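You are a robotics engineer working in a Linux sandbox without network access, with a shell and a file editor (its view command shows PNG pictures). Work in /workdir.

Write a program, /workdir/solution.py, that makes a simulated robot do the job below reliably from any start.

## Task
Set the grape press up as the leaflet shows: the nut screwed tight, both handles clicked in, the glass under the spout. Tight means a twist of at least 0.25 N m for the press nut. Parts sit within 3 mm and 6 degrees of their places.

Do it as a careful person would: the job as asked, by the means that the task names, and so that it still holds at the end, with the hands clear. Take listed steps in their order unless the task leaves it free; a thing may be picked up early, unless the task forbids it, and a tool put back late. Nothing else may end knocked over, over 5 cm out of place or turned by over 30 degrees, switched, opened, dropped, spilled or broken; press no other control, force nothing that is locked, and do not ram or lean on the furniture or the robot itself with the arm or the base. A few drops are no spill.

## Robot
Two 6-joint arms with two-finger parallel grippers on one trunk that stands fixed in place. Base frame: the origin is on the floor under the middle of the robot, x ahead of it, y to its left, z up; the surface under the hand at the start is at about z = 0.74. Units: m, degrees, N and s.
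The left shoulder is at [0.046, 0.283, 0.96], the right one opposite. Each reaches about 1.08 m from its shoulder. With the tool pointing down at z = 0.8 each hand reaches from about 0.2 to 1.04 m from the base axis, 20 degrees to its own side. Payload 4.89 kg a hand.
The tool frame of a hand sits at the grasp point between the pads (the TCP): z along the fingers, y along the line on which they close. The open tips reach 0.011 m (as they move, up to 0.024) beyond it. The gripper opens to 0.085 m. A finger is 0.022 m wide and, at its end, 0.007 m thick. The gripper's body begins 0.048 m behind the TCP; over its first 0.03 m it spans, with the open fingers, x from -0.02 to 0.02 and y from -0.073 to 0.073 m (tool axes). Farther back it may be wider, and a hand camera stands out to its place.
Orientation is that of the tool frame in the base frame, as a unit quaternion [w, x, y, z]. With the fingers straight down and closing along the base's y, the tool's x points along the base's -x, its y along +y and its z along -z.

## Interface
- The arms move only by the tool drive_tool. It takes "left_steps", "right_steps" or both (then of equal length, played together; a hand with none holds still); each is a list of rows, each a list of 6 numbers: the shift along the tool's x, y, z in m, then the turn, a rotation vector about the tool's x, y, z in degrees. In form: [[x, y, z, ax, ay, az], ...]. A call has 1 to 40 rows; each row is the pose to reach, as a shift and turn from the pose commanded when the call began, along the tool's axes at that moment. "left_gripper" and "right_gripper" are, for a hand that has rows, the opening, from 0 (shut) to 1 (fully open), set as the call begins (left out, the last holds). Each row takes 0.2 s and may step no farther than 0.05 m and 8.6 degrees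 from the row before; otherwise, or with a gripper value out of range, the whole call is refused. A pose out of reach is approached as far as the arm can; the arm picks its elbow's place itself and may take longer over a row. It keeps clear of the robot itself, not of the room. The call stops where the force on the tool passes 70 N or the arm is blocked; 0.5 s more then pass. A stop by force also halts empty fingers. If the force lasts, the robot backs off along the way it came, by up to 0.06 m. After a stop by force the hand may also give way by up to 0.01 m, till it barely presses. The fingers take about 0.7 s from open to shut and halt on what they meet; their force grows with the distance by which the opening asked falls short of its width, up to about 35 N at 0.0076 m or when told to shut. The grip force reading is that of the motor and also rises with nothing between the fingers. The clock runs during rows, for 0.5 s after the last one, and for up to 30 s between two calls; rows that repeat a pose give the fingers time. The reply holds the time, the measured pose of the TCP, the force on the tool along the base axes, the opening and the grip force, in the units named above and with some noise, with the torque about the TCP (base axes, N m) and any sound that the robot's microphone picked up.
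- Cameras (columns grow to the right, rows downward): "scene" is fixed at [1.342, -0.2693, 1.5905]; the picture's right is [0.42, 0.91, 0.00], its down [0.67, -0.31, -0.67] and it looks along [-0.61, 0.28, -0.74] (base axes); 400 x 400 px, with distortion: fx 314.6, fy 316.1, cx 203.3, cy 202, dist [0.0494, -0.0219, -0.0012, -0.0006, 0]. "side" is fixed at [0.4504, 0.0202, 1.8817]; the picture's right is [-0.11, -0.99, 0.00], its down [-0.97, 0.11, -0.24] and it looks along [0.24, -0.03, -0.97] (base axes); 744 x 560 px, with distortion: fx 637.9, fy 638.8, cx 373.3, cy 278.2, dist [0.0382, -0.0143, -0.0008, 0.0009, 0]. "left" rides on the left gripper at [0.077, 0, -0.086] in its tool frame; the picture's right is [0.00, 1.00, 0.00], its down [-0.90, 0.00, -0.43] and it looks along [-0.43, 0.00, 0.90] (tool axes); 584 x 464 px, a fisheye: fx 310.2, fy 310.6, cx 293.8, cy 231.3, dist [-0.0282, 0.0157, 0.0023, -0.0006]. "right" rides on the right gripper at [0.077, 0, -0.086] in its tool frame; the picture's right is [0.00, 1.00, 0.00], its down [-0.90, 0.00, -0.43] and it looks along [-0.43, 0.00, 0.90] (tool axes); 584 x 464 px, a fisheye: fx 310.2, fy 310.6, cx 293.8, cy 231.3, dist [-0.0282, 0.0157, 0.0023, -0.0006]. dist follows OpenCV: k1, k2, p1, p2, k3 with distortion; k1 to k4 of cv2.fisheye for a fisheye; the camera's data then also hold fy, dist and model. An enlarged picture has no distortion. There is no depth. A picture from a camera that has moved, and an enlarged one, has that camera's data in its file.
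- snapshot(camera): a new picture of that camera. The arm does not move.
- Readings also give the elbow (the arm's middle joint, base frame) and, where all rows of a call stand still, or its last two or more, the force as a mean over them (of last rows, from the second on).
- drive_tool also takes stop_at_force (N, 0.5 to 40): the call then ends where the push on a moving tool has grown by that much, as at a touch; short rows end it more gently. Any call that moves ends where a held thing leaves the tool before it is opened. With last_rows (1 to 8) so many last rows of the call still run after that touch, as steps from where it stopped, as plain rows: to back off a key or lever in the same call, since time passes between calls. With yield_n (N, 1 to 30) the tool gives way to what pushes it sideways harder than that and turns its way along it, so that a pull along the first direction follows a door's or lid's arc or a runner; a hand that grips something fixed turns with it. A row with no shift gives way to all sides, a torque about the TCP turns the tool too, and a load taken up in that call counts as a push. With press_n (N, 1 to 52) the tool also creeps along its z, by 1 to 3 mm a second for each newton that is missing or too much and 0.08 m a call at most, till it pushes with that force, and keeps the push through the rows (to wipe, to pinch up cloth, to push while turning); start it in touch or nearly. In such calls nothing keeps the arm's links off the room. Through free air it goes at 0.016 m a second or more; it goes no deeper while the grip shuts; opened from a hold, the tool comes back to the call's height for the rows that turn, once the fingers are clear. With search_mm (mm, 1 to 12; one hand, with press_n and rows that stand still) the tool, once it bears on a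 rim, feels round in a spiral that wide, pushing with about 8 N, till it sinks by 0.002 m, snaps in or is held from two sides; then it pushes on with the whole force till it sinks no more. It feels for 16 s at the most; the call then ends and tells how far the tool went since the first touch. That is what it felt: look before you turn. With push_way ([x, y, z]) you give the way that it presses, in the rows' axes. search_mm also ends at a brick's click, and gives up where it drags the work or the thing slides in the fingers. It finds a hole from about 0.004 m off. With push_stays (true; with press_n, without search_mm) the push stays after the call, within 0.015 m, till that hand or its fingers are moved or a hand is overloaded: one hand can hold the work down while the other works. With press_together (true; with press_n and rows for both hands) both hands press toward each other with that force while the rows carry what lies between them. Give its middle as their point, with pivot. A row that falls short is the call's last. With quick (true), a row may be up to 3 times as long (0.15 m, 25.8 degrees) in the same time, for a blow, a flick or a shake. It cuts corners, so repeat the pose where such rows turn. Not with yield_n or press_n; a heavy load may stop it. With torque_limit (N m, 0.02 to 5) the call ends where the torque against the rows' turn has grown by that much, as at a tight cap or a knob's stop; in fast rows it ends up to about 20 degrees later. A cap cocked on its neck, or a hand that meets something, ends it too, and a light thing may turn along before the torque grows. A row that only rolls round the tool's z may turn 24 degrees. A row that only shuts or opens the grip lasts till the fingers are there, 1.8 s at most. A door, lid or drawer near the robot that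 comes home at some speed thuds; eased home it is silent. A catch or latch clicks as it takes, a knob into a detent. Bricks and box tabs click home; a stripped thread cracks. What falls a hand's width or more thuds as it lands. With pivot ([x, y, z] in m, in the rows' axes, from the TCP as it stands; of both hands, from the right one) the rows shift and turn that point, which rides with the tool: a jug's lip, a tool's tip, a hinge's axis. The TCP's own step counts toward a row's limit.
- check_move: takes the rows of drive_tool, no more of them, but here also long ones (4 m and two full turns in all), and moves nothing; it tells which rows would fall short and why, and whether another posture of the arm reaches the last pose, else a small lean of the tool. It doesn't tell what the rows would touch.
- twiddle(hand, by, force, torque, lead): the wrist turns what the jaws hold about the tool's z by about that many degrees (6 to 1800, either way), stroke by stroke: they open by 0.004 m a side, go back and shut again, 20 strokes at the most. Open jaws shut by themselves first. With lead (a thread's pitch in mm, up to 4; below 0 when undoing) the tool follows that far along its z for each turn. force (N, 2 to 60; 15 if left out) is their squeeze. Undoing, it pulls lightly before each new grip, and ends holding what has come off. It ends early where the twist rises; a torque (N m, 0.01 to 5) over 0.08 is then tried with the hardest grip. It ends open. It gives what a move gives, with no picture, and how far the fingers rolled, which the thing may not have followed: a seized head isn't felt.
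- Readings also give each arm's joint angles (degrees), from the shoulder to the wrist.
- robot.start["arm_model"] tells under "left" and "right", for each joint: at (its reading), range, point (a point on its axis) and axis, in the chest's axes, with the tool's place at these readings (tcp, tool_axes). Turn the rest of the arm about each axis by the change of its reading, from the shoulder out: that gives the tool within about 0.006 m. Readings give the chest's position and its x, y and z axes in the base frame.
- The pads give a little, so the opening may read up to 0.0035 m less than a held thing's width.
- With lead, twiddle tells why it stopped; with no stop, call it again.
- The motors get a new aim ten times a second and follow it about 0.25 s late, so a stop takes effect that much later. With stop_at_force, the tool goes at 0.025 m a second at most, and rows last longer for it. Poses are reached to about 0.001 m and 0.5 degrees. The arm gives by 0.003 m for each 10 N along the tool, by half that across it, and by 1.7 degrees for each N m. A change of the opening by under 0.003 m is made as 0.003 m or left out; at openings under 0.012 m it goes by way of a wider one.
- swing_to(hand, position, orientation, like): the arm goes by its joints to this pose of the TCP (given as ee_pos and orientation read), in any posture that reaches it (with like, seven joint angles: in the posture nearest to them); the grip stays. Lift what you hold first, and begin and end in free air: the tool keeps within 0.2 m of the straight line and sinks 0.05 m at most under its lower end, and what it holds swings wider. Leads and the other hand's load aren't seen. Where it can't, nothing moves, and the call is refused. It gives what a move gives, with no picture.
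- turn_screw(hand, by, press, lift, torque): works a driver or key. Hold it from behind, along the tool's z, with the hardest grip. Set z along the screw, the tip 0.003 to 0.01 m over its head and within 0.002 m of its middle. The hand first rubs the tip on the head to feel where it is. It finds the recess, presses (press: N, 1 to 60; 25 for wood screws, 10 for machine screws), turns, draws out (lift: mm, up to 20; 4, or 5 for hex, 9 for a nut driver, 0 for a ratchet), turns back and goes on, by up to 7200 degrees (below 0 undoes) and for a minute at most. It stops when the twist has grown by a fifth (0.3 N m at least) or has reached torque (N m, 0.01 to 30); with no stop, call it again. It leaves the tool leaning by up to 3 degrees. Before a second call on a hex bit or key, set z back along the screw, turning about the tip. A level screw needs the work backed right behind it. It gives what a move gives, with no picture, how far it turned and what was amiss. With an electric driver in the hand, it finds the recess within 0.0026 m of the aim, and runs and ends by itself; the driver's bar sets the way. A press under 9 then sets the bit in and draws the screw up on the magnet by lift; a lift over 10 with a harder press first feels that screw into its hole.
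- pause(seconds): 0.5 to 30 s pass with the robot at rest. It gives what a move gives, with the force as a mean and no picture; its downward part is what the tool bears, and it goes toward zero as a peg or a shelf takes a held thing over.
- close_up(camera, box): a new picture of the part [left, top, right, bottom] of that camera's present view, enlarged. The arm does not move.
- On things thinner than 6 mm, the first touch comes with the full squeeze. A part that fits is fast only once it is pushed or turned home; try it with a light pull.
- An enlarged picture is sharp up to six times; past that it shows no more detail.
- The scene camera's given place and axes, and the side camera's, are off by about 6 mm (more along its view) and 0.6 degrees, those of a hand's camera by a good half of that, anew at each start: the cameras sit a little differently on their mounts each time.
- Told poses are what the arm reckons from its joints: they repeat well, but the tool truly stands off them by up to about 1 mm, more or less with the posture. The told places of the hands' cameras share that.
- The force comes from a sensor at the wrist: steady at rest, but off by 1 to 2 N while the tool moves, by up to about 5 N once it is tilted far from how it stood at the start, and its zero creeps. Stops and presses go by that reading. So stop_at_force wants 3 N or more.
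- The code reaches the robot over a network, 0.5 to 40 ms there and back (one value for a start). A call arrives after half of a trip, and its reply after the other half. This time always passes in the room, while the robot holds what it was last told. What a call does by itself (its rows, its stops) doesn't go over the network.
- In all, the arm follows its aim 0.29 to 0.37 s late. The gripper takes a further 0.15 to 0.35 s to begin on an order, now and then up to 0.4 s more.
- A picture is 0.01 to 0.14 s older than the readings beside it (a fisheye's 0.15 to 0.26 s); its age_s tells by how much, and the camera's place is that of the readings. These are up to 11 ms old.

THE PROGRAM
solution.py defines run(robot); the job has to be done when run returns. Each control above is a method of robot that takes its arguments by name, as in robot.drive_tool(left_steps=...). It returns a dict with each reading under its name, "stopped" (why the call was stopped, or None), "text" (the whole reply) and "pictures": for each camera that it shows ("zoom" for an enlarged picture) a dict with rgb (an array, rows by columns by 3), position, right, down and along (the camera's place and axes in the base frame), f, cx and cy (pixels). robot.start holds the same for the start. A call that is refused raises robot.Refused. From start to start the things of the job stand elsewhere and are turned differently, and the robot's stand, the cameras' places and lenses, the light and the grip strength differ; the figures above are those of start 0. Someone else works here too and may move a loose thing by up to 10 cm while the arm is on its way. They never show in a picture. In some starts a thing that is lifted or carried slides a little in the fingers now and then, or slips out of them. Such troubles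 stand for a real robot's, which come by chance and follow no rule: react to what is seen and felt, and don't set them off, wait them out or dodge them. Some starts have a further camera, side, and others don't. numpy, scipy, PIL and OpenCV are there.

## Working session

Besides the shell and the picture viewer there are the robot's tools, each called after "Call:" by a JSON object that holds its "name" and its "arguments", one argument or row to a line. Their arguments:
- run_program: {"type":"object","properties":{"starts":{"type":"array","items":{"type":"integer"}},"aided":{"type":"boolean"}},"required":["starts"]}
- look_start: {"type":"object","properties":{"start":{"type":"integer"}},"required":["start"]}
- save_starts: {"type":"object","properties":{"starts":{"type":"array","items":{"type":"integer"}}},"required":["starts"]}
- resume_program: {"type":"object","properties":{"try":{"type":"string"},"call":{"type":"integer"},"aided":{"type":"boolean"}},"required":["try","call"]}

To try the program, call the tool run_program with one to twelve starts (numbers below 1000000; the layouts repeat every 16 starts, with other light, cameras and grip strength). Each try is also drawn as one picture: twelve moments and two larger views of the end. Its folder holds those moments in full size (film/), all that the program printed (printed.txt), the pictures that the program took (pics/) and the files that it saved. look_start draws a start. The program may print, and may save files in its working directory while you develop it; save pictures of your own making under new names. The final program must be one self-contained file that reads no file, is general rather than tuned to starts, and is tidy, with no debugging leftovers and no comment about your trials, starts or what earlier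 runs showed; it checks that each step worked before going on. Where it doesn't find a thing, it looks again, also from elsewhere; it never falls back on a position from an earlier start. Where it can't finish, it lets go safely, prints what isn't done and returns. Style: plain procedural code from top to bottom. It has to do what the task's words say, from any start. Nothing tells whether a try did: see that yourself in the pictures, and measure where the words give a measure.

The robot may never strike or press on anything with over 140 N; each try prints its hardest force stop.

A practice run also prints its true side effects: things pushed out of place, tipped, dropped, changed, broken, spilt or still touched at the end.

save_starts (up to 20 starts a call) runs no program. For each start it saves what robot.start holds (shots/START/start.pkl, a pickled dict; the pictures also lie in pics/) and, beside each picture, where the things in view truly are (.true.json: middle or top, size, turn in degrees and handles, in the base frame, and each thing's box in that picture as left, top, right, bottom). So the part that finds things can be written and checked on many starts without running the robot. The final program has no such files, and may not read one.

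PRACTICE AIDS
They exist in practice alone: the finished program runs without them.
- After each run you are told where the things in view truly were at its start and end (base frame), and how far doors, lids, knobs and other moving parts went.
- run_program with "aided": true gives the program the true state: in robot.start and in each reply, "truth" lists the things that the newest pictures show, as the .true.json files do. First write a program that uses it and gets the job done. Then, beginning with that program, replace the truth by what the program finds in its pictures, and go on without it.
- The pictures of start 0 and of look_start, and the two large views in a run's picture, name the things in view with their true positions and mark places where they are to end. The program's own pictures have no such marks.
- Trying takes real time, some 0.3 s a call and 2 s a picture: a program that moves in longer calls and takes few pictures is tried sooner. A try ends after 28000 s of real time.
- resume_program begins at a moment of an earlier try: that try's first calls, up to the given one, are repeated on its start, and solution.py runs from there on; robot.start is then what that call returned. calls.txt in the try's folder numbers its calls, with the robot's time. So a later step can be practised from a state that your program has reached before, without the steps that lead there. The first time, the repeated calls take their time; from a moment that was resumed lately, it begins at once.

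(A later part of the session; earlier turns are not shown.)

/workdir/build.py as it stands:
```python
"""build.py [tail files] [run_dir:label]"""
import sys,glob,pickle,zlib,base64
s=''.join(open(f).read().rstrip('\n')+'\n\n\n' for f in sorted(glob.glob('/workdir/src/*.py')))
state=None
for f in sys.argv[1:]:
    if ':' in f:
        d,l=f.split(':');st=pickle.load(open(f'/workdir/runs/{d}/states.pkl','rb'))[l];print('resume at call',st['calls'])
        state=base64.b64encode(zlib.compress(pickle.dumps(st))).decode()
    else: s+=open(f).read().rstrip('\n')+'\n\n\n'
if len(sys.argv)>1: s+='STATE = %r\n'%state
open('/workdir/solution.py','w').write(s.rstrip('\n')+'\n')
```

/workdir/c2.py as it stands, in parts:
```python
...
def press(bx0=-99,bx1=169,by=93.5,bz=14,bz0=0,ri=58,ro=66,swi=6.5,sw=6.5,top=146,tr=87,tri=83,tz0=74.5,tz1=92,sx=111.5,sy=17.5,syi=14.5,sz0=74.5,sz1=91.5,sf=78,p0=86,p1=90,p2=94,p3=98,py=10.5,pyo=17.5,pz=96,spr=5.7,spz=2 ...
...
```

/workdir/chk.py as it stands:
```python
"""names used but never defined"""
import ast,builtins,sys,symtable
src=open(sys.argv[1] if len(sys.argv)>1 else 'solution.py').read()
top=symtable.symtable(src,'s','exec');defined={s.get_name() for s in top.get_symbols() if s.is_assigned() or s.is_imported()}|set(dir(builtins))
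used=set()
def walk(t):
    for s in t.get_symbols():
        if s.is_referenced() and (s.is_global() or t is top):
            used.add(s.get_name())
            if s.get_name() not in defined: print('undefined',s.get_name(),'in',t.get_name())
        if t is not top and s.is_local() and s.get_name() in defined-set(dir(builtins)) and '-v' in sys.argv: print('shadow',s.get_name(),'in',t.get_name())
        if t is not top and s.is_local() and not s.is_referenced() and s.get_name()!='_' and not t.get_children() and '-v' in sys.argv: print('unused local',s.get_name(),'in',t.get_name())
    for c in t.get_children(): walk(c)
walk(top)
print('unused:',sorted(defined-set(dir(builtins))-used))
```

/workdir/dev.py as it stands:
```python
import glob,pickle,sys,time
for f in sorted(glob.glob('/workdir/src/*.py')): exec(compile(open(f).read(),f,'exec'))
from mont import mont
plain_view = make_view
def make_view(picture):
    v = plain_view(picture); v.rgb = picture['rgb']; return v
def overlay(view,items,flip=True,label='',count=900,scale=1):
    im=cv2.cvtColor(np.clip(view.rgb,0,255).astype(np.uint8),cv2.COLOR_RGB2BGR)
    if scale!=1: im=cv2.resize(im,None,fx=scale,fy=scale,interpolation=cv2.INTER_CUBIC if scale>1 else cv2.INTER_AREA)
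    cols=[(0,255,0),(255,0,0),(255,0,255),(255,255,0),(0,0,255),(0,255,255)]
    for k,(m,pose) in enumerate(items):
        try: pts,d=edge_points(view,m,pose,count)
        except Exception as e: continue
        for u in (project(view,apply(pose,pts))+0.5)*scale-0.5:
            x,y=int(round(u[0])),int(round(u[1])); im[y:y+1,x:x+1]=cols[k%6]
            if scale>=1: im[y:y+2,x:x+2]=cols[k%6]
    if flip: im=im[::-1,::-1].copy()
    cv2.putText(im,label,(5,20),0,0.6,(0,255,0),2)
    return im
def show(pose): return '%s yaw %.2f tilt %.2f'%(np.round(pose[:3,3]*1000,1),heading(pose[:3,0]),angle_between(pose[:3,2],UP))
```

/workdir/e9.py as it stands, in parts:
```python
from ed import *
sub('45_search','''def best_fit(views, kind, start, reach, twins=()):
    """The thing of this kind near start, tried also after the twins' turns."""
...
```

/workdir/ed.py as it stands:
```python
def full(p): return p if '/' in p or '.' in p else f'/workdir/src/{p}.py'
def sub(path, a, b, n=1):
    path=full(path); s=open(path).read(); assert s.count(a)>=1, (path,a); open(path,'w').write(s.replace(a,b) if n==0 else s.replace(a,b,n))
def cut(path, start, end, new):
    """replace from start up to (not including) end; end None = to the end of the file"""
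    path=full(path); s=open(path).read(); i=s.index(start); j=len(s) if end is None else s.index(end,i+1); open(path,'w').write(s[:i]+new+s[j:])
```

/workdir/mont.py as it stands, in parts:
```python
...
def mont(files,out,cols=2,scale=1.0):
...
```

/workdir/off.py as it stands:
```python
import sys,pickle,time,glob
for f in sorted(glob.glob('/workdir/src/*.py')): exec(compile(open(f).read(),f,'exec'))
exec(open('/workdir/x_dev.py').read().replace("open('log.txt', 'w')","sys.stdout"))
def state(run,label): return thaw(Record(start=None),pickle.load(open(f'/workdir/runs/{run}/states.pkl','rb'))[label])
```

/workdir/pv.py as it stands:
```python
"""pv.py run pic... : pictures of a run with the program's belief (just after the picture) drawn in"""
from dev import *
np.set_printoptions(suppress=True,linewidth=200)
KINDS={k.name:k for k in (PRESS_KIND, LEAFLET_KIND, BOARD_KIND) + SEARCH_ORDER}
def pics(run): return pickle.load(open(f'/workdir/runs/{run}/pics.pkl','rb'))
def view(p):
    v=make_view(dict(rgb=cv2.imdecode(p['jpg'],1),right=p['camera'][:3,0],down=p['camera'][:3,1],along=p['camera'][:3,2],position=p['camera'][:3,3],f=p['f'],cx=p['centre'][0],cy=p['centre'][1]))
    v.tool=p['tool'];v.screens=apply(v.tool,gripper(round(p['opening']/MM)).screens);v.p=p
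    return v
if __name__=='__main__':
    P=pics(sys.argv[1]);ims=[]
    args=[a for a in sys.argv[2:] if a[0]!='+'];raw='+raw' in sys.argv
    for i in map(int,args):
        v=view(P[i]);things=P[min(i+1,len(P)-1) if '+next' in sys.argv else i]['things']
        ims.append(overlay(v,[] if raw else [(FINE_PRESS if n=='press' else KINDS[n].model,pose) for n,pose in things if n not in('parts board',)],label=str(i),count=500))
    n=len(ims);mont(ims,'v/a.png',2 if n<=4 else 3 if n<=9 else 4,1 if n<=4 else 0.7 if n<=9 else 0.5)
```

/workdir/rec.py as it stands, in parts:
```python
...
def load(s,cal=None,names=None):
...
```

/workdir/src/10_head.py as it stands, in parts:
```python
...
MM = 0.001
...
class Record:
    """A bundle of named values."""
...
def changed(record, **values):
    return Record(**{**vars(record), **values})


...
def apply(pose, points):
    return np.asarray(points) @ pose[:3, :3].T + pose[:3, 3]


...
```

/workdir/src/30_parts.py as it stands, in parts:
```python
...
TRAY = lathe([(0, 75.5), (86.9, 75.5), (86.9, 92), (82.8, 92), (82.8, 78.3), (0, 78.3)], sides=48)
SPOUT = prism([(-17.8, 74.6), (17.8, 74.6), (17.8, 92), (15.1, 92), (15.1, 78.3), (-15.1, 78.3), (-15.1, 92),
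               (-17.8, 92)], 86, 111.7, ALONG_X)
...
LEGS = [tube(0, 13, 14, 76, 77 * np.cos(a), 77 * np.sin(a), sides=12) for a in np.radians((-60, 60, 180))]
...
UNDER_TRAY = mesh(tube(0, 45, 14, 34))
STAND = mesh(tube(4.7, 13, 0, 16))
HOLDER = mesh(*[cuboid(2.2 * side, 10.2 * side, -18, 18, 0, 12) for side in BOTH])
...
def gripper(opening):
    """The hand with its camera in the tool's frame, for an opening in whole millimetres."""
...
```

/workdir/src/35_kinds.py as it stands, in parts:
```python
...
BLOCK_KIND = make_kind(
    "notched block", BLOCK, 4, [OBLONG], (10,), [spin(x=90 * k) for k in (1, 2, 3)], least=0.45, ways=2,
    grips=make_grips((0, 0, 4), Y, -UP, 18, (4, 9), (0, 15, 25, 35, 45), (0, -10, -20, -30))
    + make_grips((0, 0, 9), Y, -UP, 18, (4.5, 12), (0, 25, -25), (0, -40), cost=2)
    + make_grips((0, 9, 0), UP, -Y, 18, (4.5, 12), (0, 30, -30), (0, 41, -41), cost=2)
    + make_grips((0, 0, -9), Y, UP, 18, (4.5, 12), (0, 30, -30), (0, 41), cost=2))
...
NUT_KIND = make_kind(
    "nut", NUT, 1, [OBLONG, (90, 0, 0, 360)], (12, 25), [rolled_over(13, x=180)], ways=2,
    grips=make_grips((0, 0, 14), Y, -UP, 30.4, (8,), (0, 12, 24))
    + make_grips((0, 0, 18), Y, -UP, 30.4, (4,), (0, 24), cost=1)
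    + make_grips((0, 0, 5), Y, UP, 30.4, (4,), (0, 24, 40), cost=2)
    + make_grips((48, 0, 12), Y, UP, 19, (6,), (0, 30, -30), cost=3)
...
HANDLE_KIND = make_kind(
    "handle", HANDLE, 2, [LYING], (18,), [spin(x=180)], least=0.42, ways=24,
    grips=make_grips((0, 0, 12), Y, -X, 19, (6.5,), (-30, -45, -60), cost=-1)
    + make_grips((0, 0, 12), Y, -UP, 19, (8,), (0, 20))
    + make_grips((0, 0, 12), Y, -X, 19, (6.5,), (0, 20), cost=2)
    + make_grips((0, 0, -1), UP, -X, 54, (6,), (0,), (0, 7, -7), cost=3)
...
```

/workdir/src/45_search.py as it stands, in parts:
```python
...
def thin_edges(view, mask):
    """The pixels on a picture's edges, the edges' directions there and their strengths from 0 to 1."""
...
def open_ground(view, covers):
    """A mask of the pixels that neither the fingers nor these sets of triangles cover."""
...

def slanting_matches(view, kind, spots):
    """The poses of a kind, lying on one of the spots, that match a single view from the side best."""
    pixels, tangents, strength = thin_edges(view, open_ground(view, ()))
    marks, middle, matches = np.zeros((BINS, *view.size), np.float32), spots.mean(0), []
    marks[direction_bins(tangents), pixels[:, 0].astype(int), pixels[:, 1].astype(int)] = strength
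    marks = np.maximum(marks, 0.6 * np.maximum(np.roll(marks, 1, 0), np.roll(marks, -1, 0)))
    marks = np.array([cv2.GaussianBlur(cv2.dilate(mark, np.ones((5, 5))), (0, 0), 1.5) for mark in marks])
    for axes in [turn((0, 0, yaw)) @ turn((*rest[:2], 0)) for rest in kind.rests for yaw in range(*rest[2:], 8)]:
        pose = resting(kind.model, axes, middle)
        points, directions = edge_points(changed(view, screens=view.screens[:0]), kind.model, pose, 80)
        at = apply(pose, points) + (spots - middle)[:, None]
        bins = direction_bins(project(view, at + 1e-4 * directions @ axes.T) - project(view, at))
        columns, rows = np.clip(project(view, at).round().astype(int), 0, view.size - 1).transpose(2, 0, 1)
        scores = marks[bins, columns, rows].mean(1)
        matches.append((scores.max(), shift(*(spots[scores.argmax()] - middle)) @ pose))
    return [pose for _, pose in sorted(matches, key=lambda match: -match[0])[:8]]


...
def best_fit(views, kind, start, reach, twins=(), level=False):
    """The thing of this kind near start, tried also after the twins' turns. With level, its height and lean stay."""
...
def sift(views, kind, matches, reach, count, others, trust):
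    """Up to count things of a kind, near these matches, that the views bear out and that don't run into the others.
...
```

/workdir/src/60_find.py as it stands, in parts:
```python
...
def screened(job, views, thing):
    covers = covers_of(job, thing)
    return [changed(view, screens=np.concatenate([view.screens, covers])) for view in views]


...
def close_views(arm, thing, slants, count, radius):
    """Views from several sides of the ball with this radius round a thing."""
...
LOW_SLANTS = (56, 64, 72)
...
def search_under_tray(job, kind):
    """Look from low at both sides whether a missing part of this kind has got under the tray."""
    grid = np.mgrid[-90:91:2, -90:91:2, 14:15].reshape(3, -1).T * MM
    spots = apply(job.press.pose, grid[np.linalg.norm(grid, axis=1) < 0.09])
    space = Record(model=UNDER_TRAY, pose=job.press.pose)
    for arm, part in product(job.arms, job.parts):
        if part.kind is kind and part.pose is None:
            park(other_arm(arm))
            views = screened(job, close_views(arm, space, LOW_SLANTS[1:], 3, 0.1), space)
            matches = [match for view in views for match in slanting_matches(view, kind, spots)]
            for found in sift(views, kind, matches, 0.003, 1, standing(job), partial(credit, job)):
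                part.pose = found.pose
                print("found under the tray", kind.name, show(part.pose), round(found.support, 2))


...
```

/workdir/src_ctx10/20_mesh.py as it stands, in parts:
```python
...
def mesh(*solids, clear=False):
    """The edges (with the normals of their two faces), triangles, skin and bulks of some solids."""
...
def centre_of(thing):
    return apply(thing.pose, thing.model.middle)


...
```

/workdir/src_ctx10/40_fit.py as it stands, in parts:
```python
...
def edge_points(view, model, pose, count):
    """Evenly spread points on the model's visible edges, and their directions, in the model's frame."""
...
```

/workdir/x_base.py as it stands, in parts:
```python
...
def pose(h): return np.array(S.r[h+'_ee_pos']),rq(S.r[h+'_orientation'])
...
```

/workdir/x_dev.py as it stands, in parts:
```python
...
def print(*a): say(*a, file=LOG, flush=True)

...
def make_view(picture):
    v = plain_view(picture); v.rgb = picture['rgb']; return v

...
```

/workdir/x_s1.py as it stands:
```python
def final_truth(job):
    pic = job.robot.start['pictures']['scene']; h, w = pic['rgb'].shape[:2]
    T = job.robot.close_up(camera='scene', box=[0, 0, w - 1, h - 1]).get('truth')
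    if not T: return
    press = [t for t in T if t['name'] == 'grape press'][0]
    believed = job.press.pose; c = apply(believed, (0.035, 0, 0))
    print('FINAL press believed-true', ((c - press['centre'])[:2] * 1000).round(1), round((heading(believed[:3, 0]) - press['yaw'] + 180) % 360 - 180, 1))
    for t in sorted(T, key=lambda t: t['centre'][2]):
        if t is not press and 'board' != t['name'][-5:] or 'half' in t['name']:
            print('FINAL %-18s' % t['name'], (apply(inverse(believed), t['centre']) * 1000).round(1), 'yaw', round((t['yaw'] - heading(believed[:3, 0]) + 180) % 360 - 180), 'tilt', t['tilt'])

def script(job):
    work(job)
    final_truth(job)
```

Call:
{"name": "run_program", "arguments": {
  "starts": [134,135,137,138],
  "aided": true
}}

```text
start 134: the program ran to its end; ended at 815 s after 305 calls; force stops 0; side effects: none; picture: runs/029_start134/film.png
truly, at the start (base frame, m): grape press middle [0.73, 0.1, 0.853], turned -90.0 degrees; half round board middle [0.621, 0.336, 0.766], turned -91.0 degrees; half round board middle [0.607, -0.129, 0.766], turned -147.0 degrees; notched block middle [0.816, 0.47, 0.761], turned 145.0 degrees; notched block middle [0.707, -0.18, 0.761], turned 75.0 degrees; notched block middle [0.885, 0.295, 0.749], turned -101.0 degrees; notched block middle [0.854, -0.109, 0.761], turned 131.0 degrees; thrust plate middle [0.619, 0.469, 0.762], turned -115.0 degrees; brass grate middle [0.737, -0.262, 0.771], turned -90.0 degrees; tasting glass middle [0.603, -0.26, 0.778], turned 37.0 degrees; press nut middle [0.9, -0.243, 0.758], turned -68.0 degrees; press handle middle [0.795, 0.37, 0.761], turned 89.0 degrees; press handle middle [0.822, 0.318, 0.761], turned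 76.0 degrees; pale press parts board middle [0.721, 0.392, 0.754], turned -91.0 degrees; dark press parts board middle [0.737, -0.192, 0.752], turned -90.0 degrees
truly, at the end (base frame, m): grape press middle [0.73, 0.1, 0.853], turned -90.0 degrees; half round board middle [0.621, 0.336, 0.766], turned -91.0 degrees; half round board middle [0.607, -0.129, 0.766], turned -147.0 degrees; notched block middle [0.816, 0.47, 0.761], turned 145.0 degrees; notched block middle [0.707, -0.18, 0.761], turned 75.0 degrees; notched block middle [0.885, 0.295, 0.749], turned -101.0 degrees; notched block middle [0.854, -0.109, 0.761], turned 131.0 degrees; thrust plate middle [0.619, 0.469, 0.762], turned -115.0 degrees; brass grate middle [0.737, -0.262, 0.771], turned -90.0 degrees; tasting glass middle [0.603, -0.26, 0.778], turned 37.0 degrees; press nut middle [0.734, 0.009, 0.766], turned -50.0 degrees; press handle middle [0.795, 0.37, 0.761], turned 89.0 degrees; press handle middle [0.759, 0.277, 0.762], turned -21.0 degrees; dark press parts board middle [0.737, -0.192, 0.752], turned -90.0 degrees; press leaflet middle [1.021, 0.278, 0.873], turned -93.0 degrees; pale press parts board middle [0.721, 0.392, 0.754], turned -91.0 degrees
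truly, parts that move: blue gift box tuck flap turns from 90 (shut) to 0 (open) degrees: -0 at the start, -0 to -0 on the way, -0 at the end
open 12

start 135: the program ran to its end; ended at 734 s after 275 calls; force stops 0; side effects: none; picture: runs/029_start135/film.png
truly, at the start (base frame, m): grape press middle [0.687, -0.034, 0.853], turned -177.0 degrees; half round board middle [0.638, 0.2, 0.766], turned -149.0 degrees; half round board middle [0.634, -0.312, 0.766], turned 123.0 degrees; notched block middle [0.749, 0.215, 0.761], turned 83.0 degrees; notched block middle [0.885, -0.454, 0.761], turned -117.0 degrees; notched block middle [0.864, 0.097, 0.76], turned -86.0 degrees; notched block middle [0.879, -0.244, 0.761], turned 96.0 degrees; thrust plate middle [0.631, 0.337, 0.761], turned 141.0 degrees; brass grate middle [0.749, -0.412, 0.771], turned -87.0 degrees; tasting glass middle [0.638, -0.459, 0.778], turned -22.0 degrees; press nut middle [0.758, -0.244, 0.764], turned -94.0 degrees; press handle middle [0.885, 0.234, 0.761], turned 77.0 degrees; press handle middle [0.909, 0.168, 0.761], turned 155.0 degrees; dark press parts board middle [0.745, -0.342, 0.752], turned -87.0 degrees; pale press parts board middle [0.78, 0.232, 0.754], turned -90.0 degrees
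truly, at the end (base frame, m): grape press middle [0.687, -0.034, 0.853], turned -177.0 degrees; half round board middle [0.638, 0.2, 0.766], turned -149.0 degrees; half round board middle [0.634, -0.312, 0.766], turned 123.0 degrees; notched block middle [0.749, 0.215, 0.761], turned 83.0 degrees; notched block middle [0.885, -0.454, 0.761], turned -117.0 degrees; notched block middle [0.873, 0.083, 0.756], turned -86.0 degrees; notched block middle [0.879, -0.244, 0.761], turned 96.0 degrees; thrust plate middle [0.631, 0.337, 0.761], turned 141.0 degrees; brass grate middle [0.749, -0.412, 0.771], turned -87.0 degrees; tasting glass middle [0.638, -0.459, 0.778], turned -22.0 degrees; press nut middle [0.712, -0.205, 0.762], turned -91.0 degrees; press handle middle [0.885, 0.234, 0.761], turned 77.0 degrees; press handle middle [0.717, 0.117, 0.762], turned -29.0 degrees; dark press parts board middle [0.745, -0.342, 0.752], turned -87.0 degrees; pale press parts board middle [0.78, 0.232, 0.754], turned -90.0 degrees
truly, parts that move: blue gift box left wall top turns from 90 (shut) to 0 (open) degrees: 0 at the start, 0 to 0 on the way, 0 at the end
open 12

start 137: the program ran to its end; ended at 1084 s after 435 calls; force stops 0; side effects: none; picture: runs/029_start137/film.png
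truly, at the start (base frame, m): grape press middle [0.68, -0.05, 0.853], turned -90.0 degrees; half round board middle [0.559, 0.188, 0.766], turned -91.0 degrees; half round board middle [0.511, -0.31, 0.763], turned -174.0 degrees; notched block middle [0.634, 0.19, 0.761], turned -91.0 degrees; notched block middle [0.651, -0.314, 0.761], turned 121.0 degrees; notched block middle [0.777, 0.316, 0.761], turned -172.0 degrees; notched block middle [0.731, -0.25, 0.761], turned -100.0 degrees; thrust plate middle [0.538, 0.341, 0.762], turned 82.0 degrees; brass grate middle [0.679, -0.408, 0.771], turned -88.0 degrees; tasting glass middle [0.51, -0.453, 0.766], turned 52.0 degrees; press nut middle [0.811, -0.426, 0.764], turned -176.0 degrees; press handle middle [0.727, 0.159, 0.761], turned 122.0 degrees; press handle middle [0.681, 0.248, 0.761], turned -173.0 degrees; dark press parts board middle [0.677, -0.338, 0.752], turned -88.0 degrees; pale press parts board middle [0.66, 0.244, 0.754], turned -91.0 degrees
truly, at the end (base frame, m): grape press middle [0.68, -0.05, 0.853], turned -90.0 degrees; half round board middle [0.559, 0.188, 0.766], turned -91.0 degrees; half round board middle [0.511, -0.31, 0.763], turned -174.0 degrees; notched block middle [0.629, 0.033, 0.763], turned -30.0 degrees; notched block middle [0.651, -0.314, 0.761], turned 121.0 degrees; notched block middle [0.777, 0.316, 0.761], turned -172.0 degrees; notched block middle [0.731, -0.25, 0.761], turned -100.0 degrees; thrust plate middle [0.538, 0.341, 0.762], turned 82.0 degrees; brass grate middle [0.679, -0.408, 0.771], turned -88.0 degrees; tasting glass middle [0.51, -0.453, 0.766], turned 52.0 degrees; press nut middle [0.677, -0.14, 0.766], turned -66.0 degrees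; press handle middle [0.657, -0.072, 0.763], turned 147.0 degrees; press handle middle [0.681, 0.248, 0.761], turned -173.0 degrees; dark press parts board middle [0.677, -0.338, 0.752], turned -88.0 degrees; press leaflet middle [0.958, 0.083, 0.873], turned -90.0 degrees; pale press parts board middle [0.66, 0.244, 0.754], turned -91.0 degrees
truly, parts that move: blue gift box left inner wall turns from 90 (shut) to 0 (open) degrees: 0 at the start, 0 to 0 on the way, 0 at the end
open 12

start 138: the program ran to its end; ended at 937 s after 359 calls; force stops 0; side effects: none; picture: runs/029_start138/film.png
truly, at the start (base frame, m): grape press middle [0.692, -0.07, 0.853], turned -176.0 degrees; half round board middle [0.563, 0.148, 0.763], turned 4.0 degrees; half round board middle [0.614, -0.3, 0.766], turned -3.0 degrees; notched block middle [0.762, 0.343, 0.761], turned 173.0 degrees; notched block middle [0.746, -0.258, 0.761], turned -73.0 degrees; notched block middle [0.752, 0.226, 0.761], turned 95.0 degrees; notched block middle [0.843, -0.264, 0.761], turned 163.0 degrees; thrust plate middle [0.586, 0.31, 0.762], turned -163.0 degrees; brass grate middle [0.745, -0.406, 0.771], turned -90.0 degrees; tasting glass middle [0.603, -0.412, 0.778], turned 179.0 degrees; press nut middle [0.879, -0.408, 0.764], turned -10.0 degrees; press handle middle [0.796, 0.178, 0.761], turned 116.0 degrees; press handle middle [0.907, 0.236, 0.749], turned 28.0 degrees; pale press parts board middle [0.726, 0.233, 0.754], turned -90.0 degrees; dark press parts board middle [0.746, -0.336, 0.752], turned -90.0 degrees
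truly, at the end (base frame, m): grape press middle [0.692, -0.07, 0.853], turned -176.0 degrees; half round board middle [0.563, 0.148, 0.763], turned 4.0 degrees; half round board middle [0.614, -0.3, 0.766], turned -3.0 degrees; notched block middle [0.762, 0.343, 0.761], turned 173.0 degrees; notched block middle [0.689, -0.045, 0.763], turned 172.0 degrees; notched block middle [0.752, 0.226, 0.761], turned 95.0 degrees; notched block middle [0.843, -0.264, 0.761], turned 163.0 degrees; thrust plate middle [0.586, 0.31, 0.762], turned -163.0 degrees; brass grate middle [0.745, -0.406, 0.771], turned -90.0 degrees; tasting glass middle [0.603, -0.412, 0.778], turned 179.0 degrees; press nut middle [0.682, -0.09, 0.766], turned 25.0 degrees; press handle middle [0.743, -0.013, 0.763], turned 152.0 degrees; press handle middle [0.907, 0.236, 0.749], turned 28.0 degrees; pale press parts board middle [0.726, 0.233, 0.754], turned -90.0 degrees; press leaflet middle [1.019, 0.13, 0.873], turned -92.0 degrees; dark press parts board middle [0.746, -0.336, 0.752], turned -90.0 degrees
open 12
```

```bash
cd /workdir && for s in 134 135 137 138; do echo == $s; sed -n '/STATE bearings/,$p' runs/029_start$s/log.txt | awk '/^   \(pic/{p=$2;next} /HARNESS|Setback|found|drag|pinched|refit|Error|drive_tool/{print p, $0}' | cut -c1-150; done
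```

```text
== 134
34 refit handle [820.8 318.1 761.2] yaw 77.0 tilt 89.8 0.78 [0.75 0.8 ]
34 HARNESS tucked handle [-38. -38.  21.] [691.9 172.1 761.3] yaw 156.0 tilt 90.0
66 found handle [815.  290.3 761.7] yaw 22.1 tilt 90.5 0.57
68 refit handle [815.2 290.1 761. ] yaw 21.9 tilt 90.1 0.72 [0.68 0.75]
68 HARNESS sees [-156.   84.   21.] [60, 0]
70 refit handle [815.2 290.2 761.1] yaw 21.9 tilt 90.1 0.67 [0.59 0.76]
70 HARNESS tucked handle [-19.  53.  22.] [783.4 153.6 762.1] yaw -19.0 tilt 90.2
73 found under the tray handle [782.1 151.1 763.2] yaw -17.4 tilt 89.9 0.63
75 refit handle [782.4 150.7 763. ] yaw -17.1 tilt 89.9 0.62 [0.57 0.59]
75 HARNESS sees [-17.  52.  23.] [0, 0]
75 drag handle [[0.0, 0.0, 0.003], [-0.023, 0.128, 0.003]] [791.6 185.  777.9] yaw -105.0 tilt 120.0 0.026 -0.3
75 pinched 0.008
79 found handle [758.3 276.7 760.3] yaw -15.3 tilt 91.3 0.6
81 refit handle [758.7 276.4 761. ] yaw -15.9 tilt 90.8 0.75 [0.71 0.76]
81 HARNESS sees [-142.   28.   21.] [27, 0]
83 refit notched block [885.5 295.1 748.7] yaw 78.7 tilt 88.3 0.61 [0.54 0.71]
83 HARNESS found no way for notched block
85 refit nut [ 895.  -243.7  746.8] yaw 111.6 tilt 24.0 0.64 [0.63 0.64]
85 HARNESS tucked nut [130.   1.  37.] [726.7   3.5 766.3] yaw 133.8 tilt 23.9
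117 found nut [734.3   9.1 754.5] yaw 130.2 tilt 0.7 0.52
119 refit nut [733.6   8.8 754.5] yaw 130.0 tilt 0.3 0.62 [0.62 0.63]
119 HARNESS sees [126.   4.  27.] [0, 6]
== 135
34 refit handle [909.5 168.4 761.2] yaw -24.9 tilt 90.0 0.65 [0.65 0.65]
34 HARNESS found no way for handle
36 refit handle [909.3 168.5 761.5] yaw -25.8 tilt 90.1 0.74 [0.72 0.78]
36 HARNESS tucked handle [ -8. -62.  23.] [727.4  30.6 763.8] yaw -48.0 tilt 90.4
42 found under the tray handle [733.6  28.6 763.8] yaw -5.5 tilt 89.7 0.64
44 refit handle [733.6  28.  764. ] yaw 152.8 tilt 90.1 0.7 [0.66 0.72]
44 HARNESS sees [-14. -59.  24.] [0, 0]
44 drag handle [[0.0, 0.0, 0.003], [-0.016, 0.089, 0.003]] [744.1  46.2 778.1] yaw -120.0 tilt 120.0 0.031 0.6
44 pinched 0.0189
48 found handle [718.  117.3 760.8] yaw 158.4 tilt 90.8 0.69
50 refit handle [718.  117.4 761.8] yaw 151.2 tilt 90.0 0.86 [0.82 0.84]
50 HARNESS sees [  -4. -149.   21.] [40, 0]
52 refit notched block [864.   96.2 759.8] yaw 94.1 tilt 13.4 0.78 [0.76 0.84]
52 HARNESS tucked notched block [-44. -46.  31.] [763.7  15.7 771.2] yaw 23.2 tilt 13.3
84 found notched block [873.4  82.6 755.7] yaw -86.1 tilt 7.8 0.68
86 refit notched block [873.4  82.5 755.1] yaw -85.8 tilt 7.8 0.66 [0.64 0.72]
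86 HARNESS sees [-158. -106.   15.] [116, 34]
88 refit nut [ 758.3 -243.4  752.3] yaw 86.4 tilt 0.1 0.71 [0.71 0.72]
88 HARNESS tucked nut [-9. 63. 27.] [734.9 -95.  755.2] yaw 91.2 tilt 0.1
91 found under the tray nut [734.1 -88.6 754.1] yaw 90.2 tilt 1.1 0.6
93 refit nut [734.7 -88.3 754.3] yaw 90.4 tilt 0.4 0.6 [0.58 0.58]
93 HARNESS sees [-9. 57. 26.] [0, 0]
93 drag nut [[0.0, 0.0, 0.003], [-0.023, -0.128, 0.003]] [ 735.2 -119.3  783.4] yaw 90.0 tilt 135.0 0.036 0.7
93 pinched 0.016
97 found nut [ 712.8 -207.1  751.2] yaw 89.6 tilt 14.2 0.68
99 refit nut [ 712.3 -207.3  750.7] yaw 89.6 tilt 14.4 0.64 [0.61 0.67]
99 HARNESS sees [ 20. 171.  22.] [0, 14]
== 137
34 refit handle [726.6 158.7 761.8] yaw -57.0 tilt 90.1 0.75 [0.73 0.75]
34 HARNESS tucked handle [-14. -49.  22.] [630.3  -2.3 761.5] yaw -12.3 tilt 90.3
66 found handle [720.6 130.4 761.3] yaw 10.0 tilt 90.0 0.61
68 refit handle [720.6 130.5 761.4] yaw 9.8 tilt 90.1 0.72 [0.69 0.75]
68 HARNESS sees [-147.   40.   22.] [45, 0]
70 refit handle [720.6 130.4 761.4] yaw 9.6 tilt 90.0 0.82 [0.81 0.82]
70 HARNESS tucked handle [ 61. -22.  24.] [657.7 -74.8 763.5] yaw 157.8 tilt 90.1
106 Setback: no loose handle is to be seen
108 refit notched block [634.  189.7 760.6] yaw 88.5 tilt 0.4 0.69 [0.67 0.72]
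108 HARNESS tucked notched block [-48. -50.  24.] [629.7  33.5 763.5] yaw 152.1 tilt 0.2
144 Setback: no loose notched block is to be seen
146 refit nut [ 810.  -426.6  751.8] yaw 3.5 tilt 0.3 0.62 [0.59 0.63]
146 HARNESS tucked nut [124.  10.  32.] [ 688.6 -139.5  759.1] yaw 97.0 tilt 0.3
178 found nut [ 676.7 -141.3  752.2] yaw 113.2 tilt 1.6 0.52
180 refit nut [ 676.4 -140.9  754. ] yaw 113.4 tilt 0.3 0.52 [0.48 0.56]
180 HARNESS sees [126.  -2.  27.] [0, 6]
== 138
34 refit handle [797.  178.5 761.4] yaw 114.5 tilt 90.0 0.79 [0.73 0.83]
34 HARNESS tucked handle [-18. -57.  24.] [742.3  -8.7 764. ] yaw 4.4 tilt 89.9
70 Setback: no loose handle is to be seen
72 refit handle [906.1 236.5 750.5] yaw -154.4 tilt 89.0 0.68 [0.67 0.69]
72 HARNESS found no way for handle
74 refit notched block [ 745.8 -257.9  761.5] yaw 106.5 tilt 0.3 0.76 [0.75 0.79]
74 HARNESS tucked notched block [ 44. -13.  24.] [681.7 -57.5 763.7] yaw -33.8 tilt 0.3
110 Setback: no loose notched block is to be seen
112 refit nut [ 879.  -407.6  752.2] yaw 169.7 tilt 0.1 0.68 [0.65 0.68]
112 HARNESS tucked nut [45. 22. 31.] [683.5 -92.2 758.7] yaw -159.5 tilt 0.6
148 Setback: no loose nut is to be seen
```

```bash
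cd /workdir && python - <<'E'
from pv import *
ims=[]
for r,idx in (('029_start137',range(109,115)),('029_start138',range(35,41))):
    P=pics(r)
    for i in idx: ims.append(overlay(view(P[i]),[],label='%s %d %s'%(r[-3:],i,P[i]['hand'])))
mont(ims,'v/a.png',4,0.5)
E
```

```text
(no output)
```

View /workdir/v/a.png

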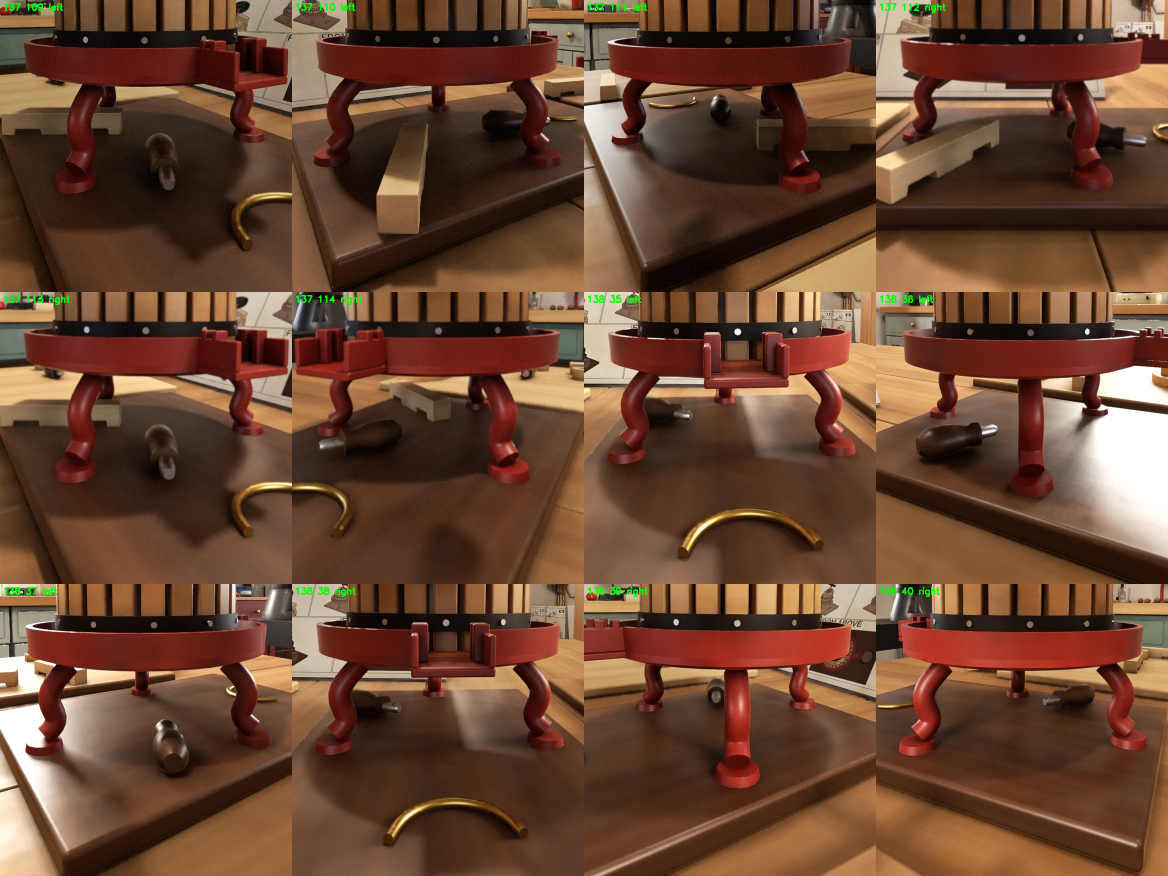

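```bash
cd /workdir && cat >> off.py <<'E'
def V(p):
    v=make_view(dict(rgb=cv2.imdecode(p['jpg'],1),right=p['camera'][:3,0],down=p['camera'][:3,1],along=p['camera'][:3,2],position=p['camera'][:3,3],f=p['f'],cx=p['centre'][0],cy=p['centre'][1]))
    v.screens=apply(p['tool'],gripper(round(p['opening']/MM)).screens);v.p=p;return v
def pics(run): return pickle.load(open(f'/workdir/runs/{run}/pics.pkl','rb'))
E
cat > d26.py <<'E'
from off import *
for r,kind,first,word in (('029_start137',HANDLE_KIND,71,'handle'),('029_start137',BLOCK_KIND,109,'block'),('029_start138',HANDLE_KIND,35,'handle'),('029_start138',BLOCK_KIND,75,'block'),('029_start138',NUT_KIND,113,'nut'),('029_start134',HANDLE_KIND,35,'handle')):
    job=state(r,'bearings');P=pics(r)
    grid = np.mgrid[-90:91:2, -90:91:2, 14:15].reshape(3, -1).T * MM
    spots = apply(job.press.pose, grid[np.linalg.norm(grid, axis=1) < 0.09]);space = Record(model=UNDER_TRAY, pose=job.press.pose)
    T=[t for i in range(first,first+6) for t in P[i]['truth'] if word in t['name'] and 'stand' not in t['name']]
    t=min(T,key=lambda t:np.linalg.norm(np.array(t['centre'])-job.press.pose[:3,3]));print(r,word,t['centre'],t['yaw'])
    for a in (first,first+3):
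      raw=screened(job,[V(P[i]) for i in range(a,a+3)],space);row=[]
      for gain in (1,0.5):
        views=[changed(v,floor=v.floor*gain) for v in raw]
        M=[m for v in views for m in slanting_matches(v,kind,spots)]
        F=sorted([best_fit(views,kind,m,0.003) for m in M],key=lambda f:-f.support)
        d=[np.linalg.norm(centre_of(f)-t['centre']) for f in F]
        row.append('true %.2f false %.2f'%(max([f.support for f,x in zip(F,d) if x<0.005],default=0),max([f.support for f,x in zip(F,d) if x>0.02],default=0)))
      print('   ',[round(v.floor) for v in raw],row)
E
time python d26.py
```

```text
029_start137 handle [0.657, -0.075, 0.763] 154.0
    [316, 316, 314] ['true 0.00 false 0.10', 'true 0.00 false 0.17']
    [276, 275, 274] ['true 0.00 false 0.11', 'true 0.00 false 0.15']
029_start137 block [0.629, 0.033, 0.763] -30.0
    [314, 322, 321] ['true 0.00 false 0.22', 'true 0.00 false 0.28']
    [285, 276, 272] ['true 0.00 false 0.21', 'true 0.00 false 0.17']
029_start138 handle [0.743, -0.013, 0.763] 152.0
    [202, 206, 210] ['true 0.00 false 0.21', 'true 0.00 false 0.21']
    [208, 217, 224] ['true 0.00 false 0.24', 'true 0.00 false 0.28']
029_start138 block [0.682, -0.055, 0.763] 150.0
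    [215, 213, 215] ['true 0.00 false 0.19', 'true 0.00 false 0.25']
    [219, 224, 223] ['true 0.00 false 0.26', 'true 0.00 false 0.28']
029_start138 nut [0.682, -0.09, 0.766] 25.0
    [224, 217, 212] ['true 0.00 false 0.36', 'true 0.00 false 0.38']
    [229, 234, 228] ['true 0.00 false 0.24', 'true 0.00 false 0.28']
029_start134 handle [0.814, 0.291, 0.762] 22.0
    [269, 271, 271] ['true 0.00 false 0.11', 'true 0.00 false 0.24']
    [218, 210, 205] ['true 0.00 false 0.20', 'true 0.00 false 0.21']
real	3m21.684s
user	3m16.693s
sys	0m10.376s
```

```bash
cd /workdir && python - <<'E'
from ed import *
sub('45_search',"def slanting_matches(view, kind, spots):","def slanting_matches(view, kind, spots, covers):")
sub('45_search',"thin_edges(view, open_ground(view, ()))","thin_edges(view, open_ground(view, covers))")
sub('45_search',"edge_points(changed(view, screens=view.screens[:0]), kind.model, pose, 80)","edge_points(view, kind.model, pose, 80)")
sub('30_parts',"STAND = mesh(","UNDERFRAME = mesh(TRAY, SPOUT, *LEGS)\nSTAND = mesh(")
sub('60_find',"""            views = screened(job, close_views(arm, space, LOW_SLANTS[1:], 3, 0.1), space)
            matches = [match for view in views for match in slanting_matches(view, kind, spots)]
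            for found in sift(views, kind,""","""            views = close_views(arm, space, LOW_SLANTS[1:], 3, 0.1)
            covers = [apply(job.press.pose, UNDERFRAME.triangles)]
            matches = [match for view in views for match in slanting_matches(view, kind, spots, covers)]
            for found in sift(screened(job, views, space), kind,""")
sub('d26.py',"raw=screened(job,[V(P[i]) for i in range(a,a+3)],space)","raw=[V(P[i]) for i in range(a,a+3)]")
sub('d26.py',"slanting_matches(v,kind,spots)]","slanting_matches(v,kind,spots,[apply(job.press.pose, UNDERFRAME.triangles)])];views=screened(job,views,space)")
sub('d26.py',",('029_start134',HANDLE_KIND,35,'handle')):",",('029_start134',HANDLE_KIND,35,'handle'))[int(sys.argv[1])::2]:")
sub('d26.py',"for gain in (1,0.5)","for gain in (1,0.4)")
E
time (OMP_NUM_THREADS=1 python d26.py 0 > o1.txt & OMP_NUM_THREADS=1 python d26.py 1 > o2.txt; wait); cat o1.txt o2.txt
```

```text
029_start137 handle [0.657, -0.075, 0.763] 154.0
    [316, 316, 314] ['true 0.51 false 0.18', 'true 0.62 false 0.29']
    [276, 275, 274] ['true 0.46 false 0.11', 'true 0.56 false 0.24']
029_start138 handle [0.743, -0.013, 0.763] 152.0
    [202, 206, 210] ['true 0.66 false 0.18', 'true 0.72 false 0.19']
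    [208, 217, 224] ['true 0.61 false 0.24', 'true 0.68 false 0.28']
029_start138 nut [0.682, -0.09, 0.766] 25.0
    [224, 217, 212] ['true 0.61 false 0.36', 'true 0.65 false 0.39']
    [229, 234, 228] ['true 0.61 false 0.32', 'true 0.68 false 0.38']
029_start137 block [0.629, 0.033, 0.763] -30.0
    [314, 322, 321] ['true 0.72 false 0.18', 'true 0.78 false 0.27']
    [285, 276, 272] ['true 0.62 false 0.20', 'true 0.68 false 0.32']
029_start138 block [0.682, -0.055, 0.763] 150.0
    [215, 213, 215] ['true 0.76 false 0.19', 'true 0.79 false 0.25']
    [219, 224, 223] ['true 0.83 false 0.25', 'true 0.85 false 0.30']
029_start134 handle [0.814, 0.291, 0.762] 22.0
    [269, 271, 271] ['true 0.00 false 0.18', 'true 0.00 false 0.20']
    [218, 210, 205] ['true 0.00 false 0.17', 'true 0.00 false 0.20']
real	2m16.483s
user	3m32.270s
sys	0m10.882s
```

```bash
cd /workdir
python build.py x_dev.py x_s1.py; python chk.py
```

```text
unused: ['ALL_KINDS', 'run']
```

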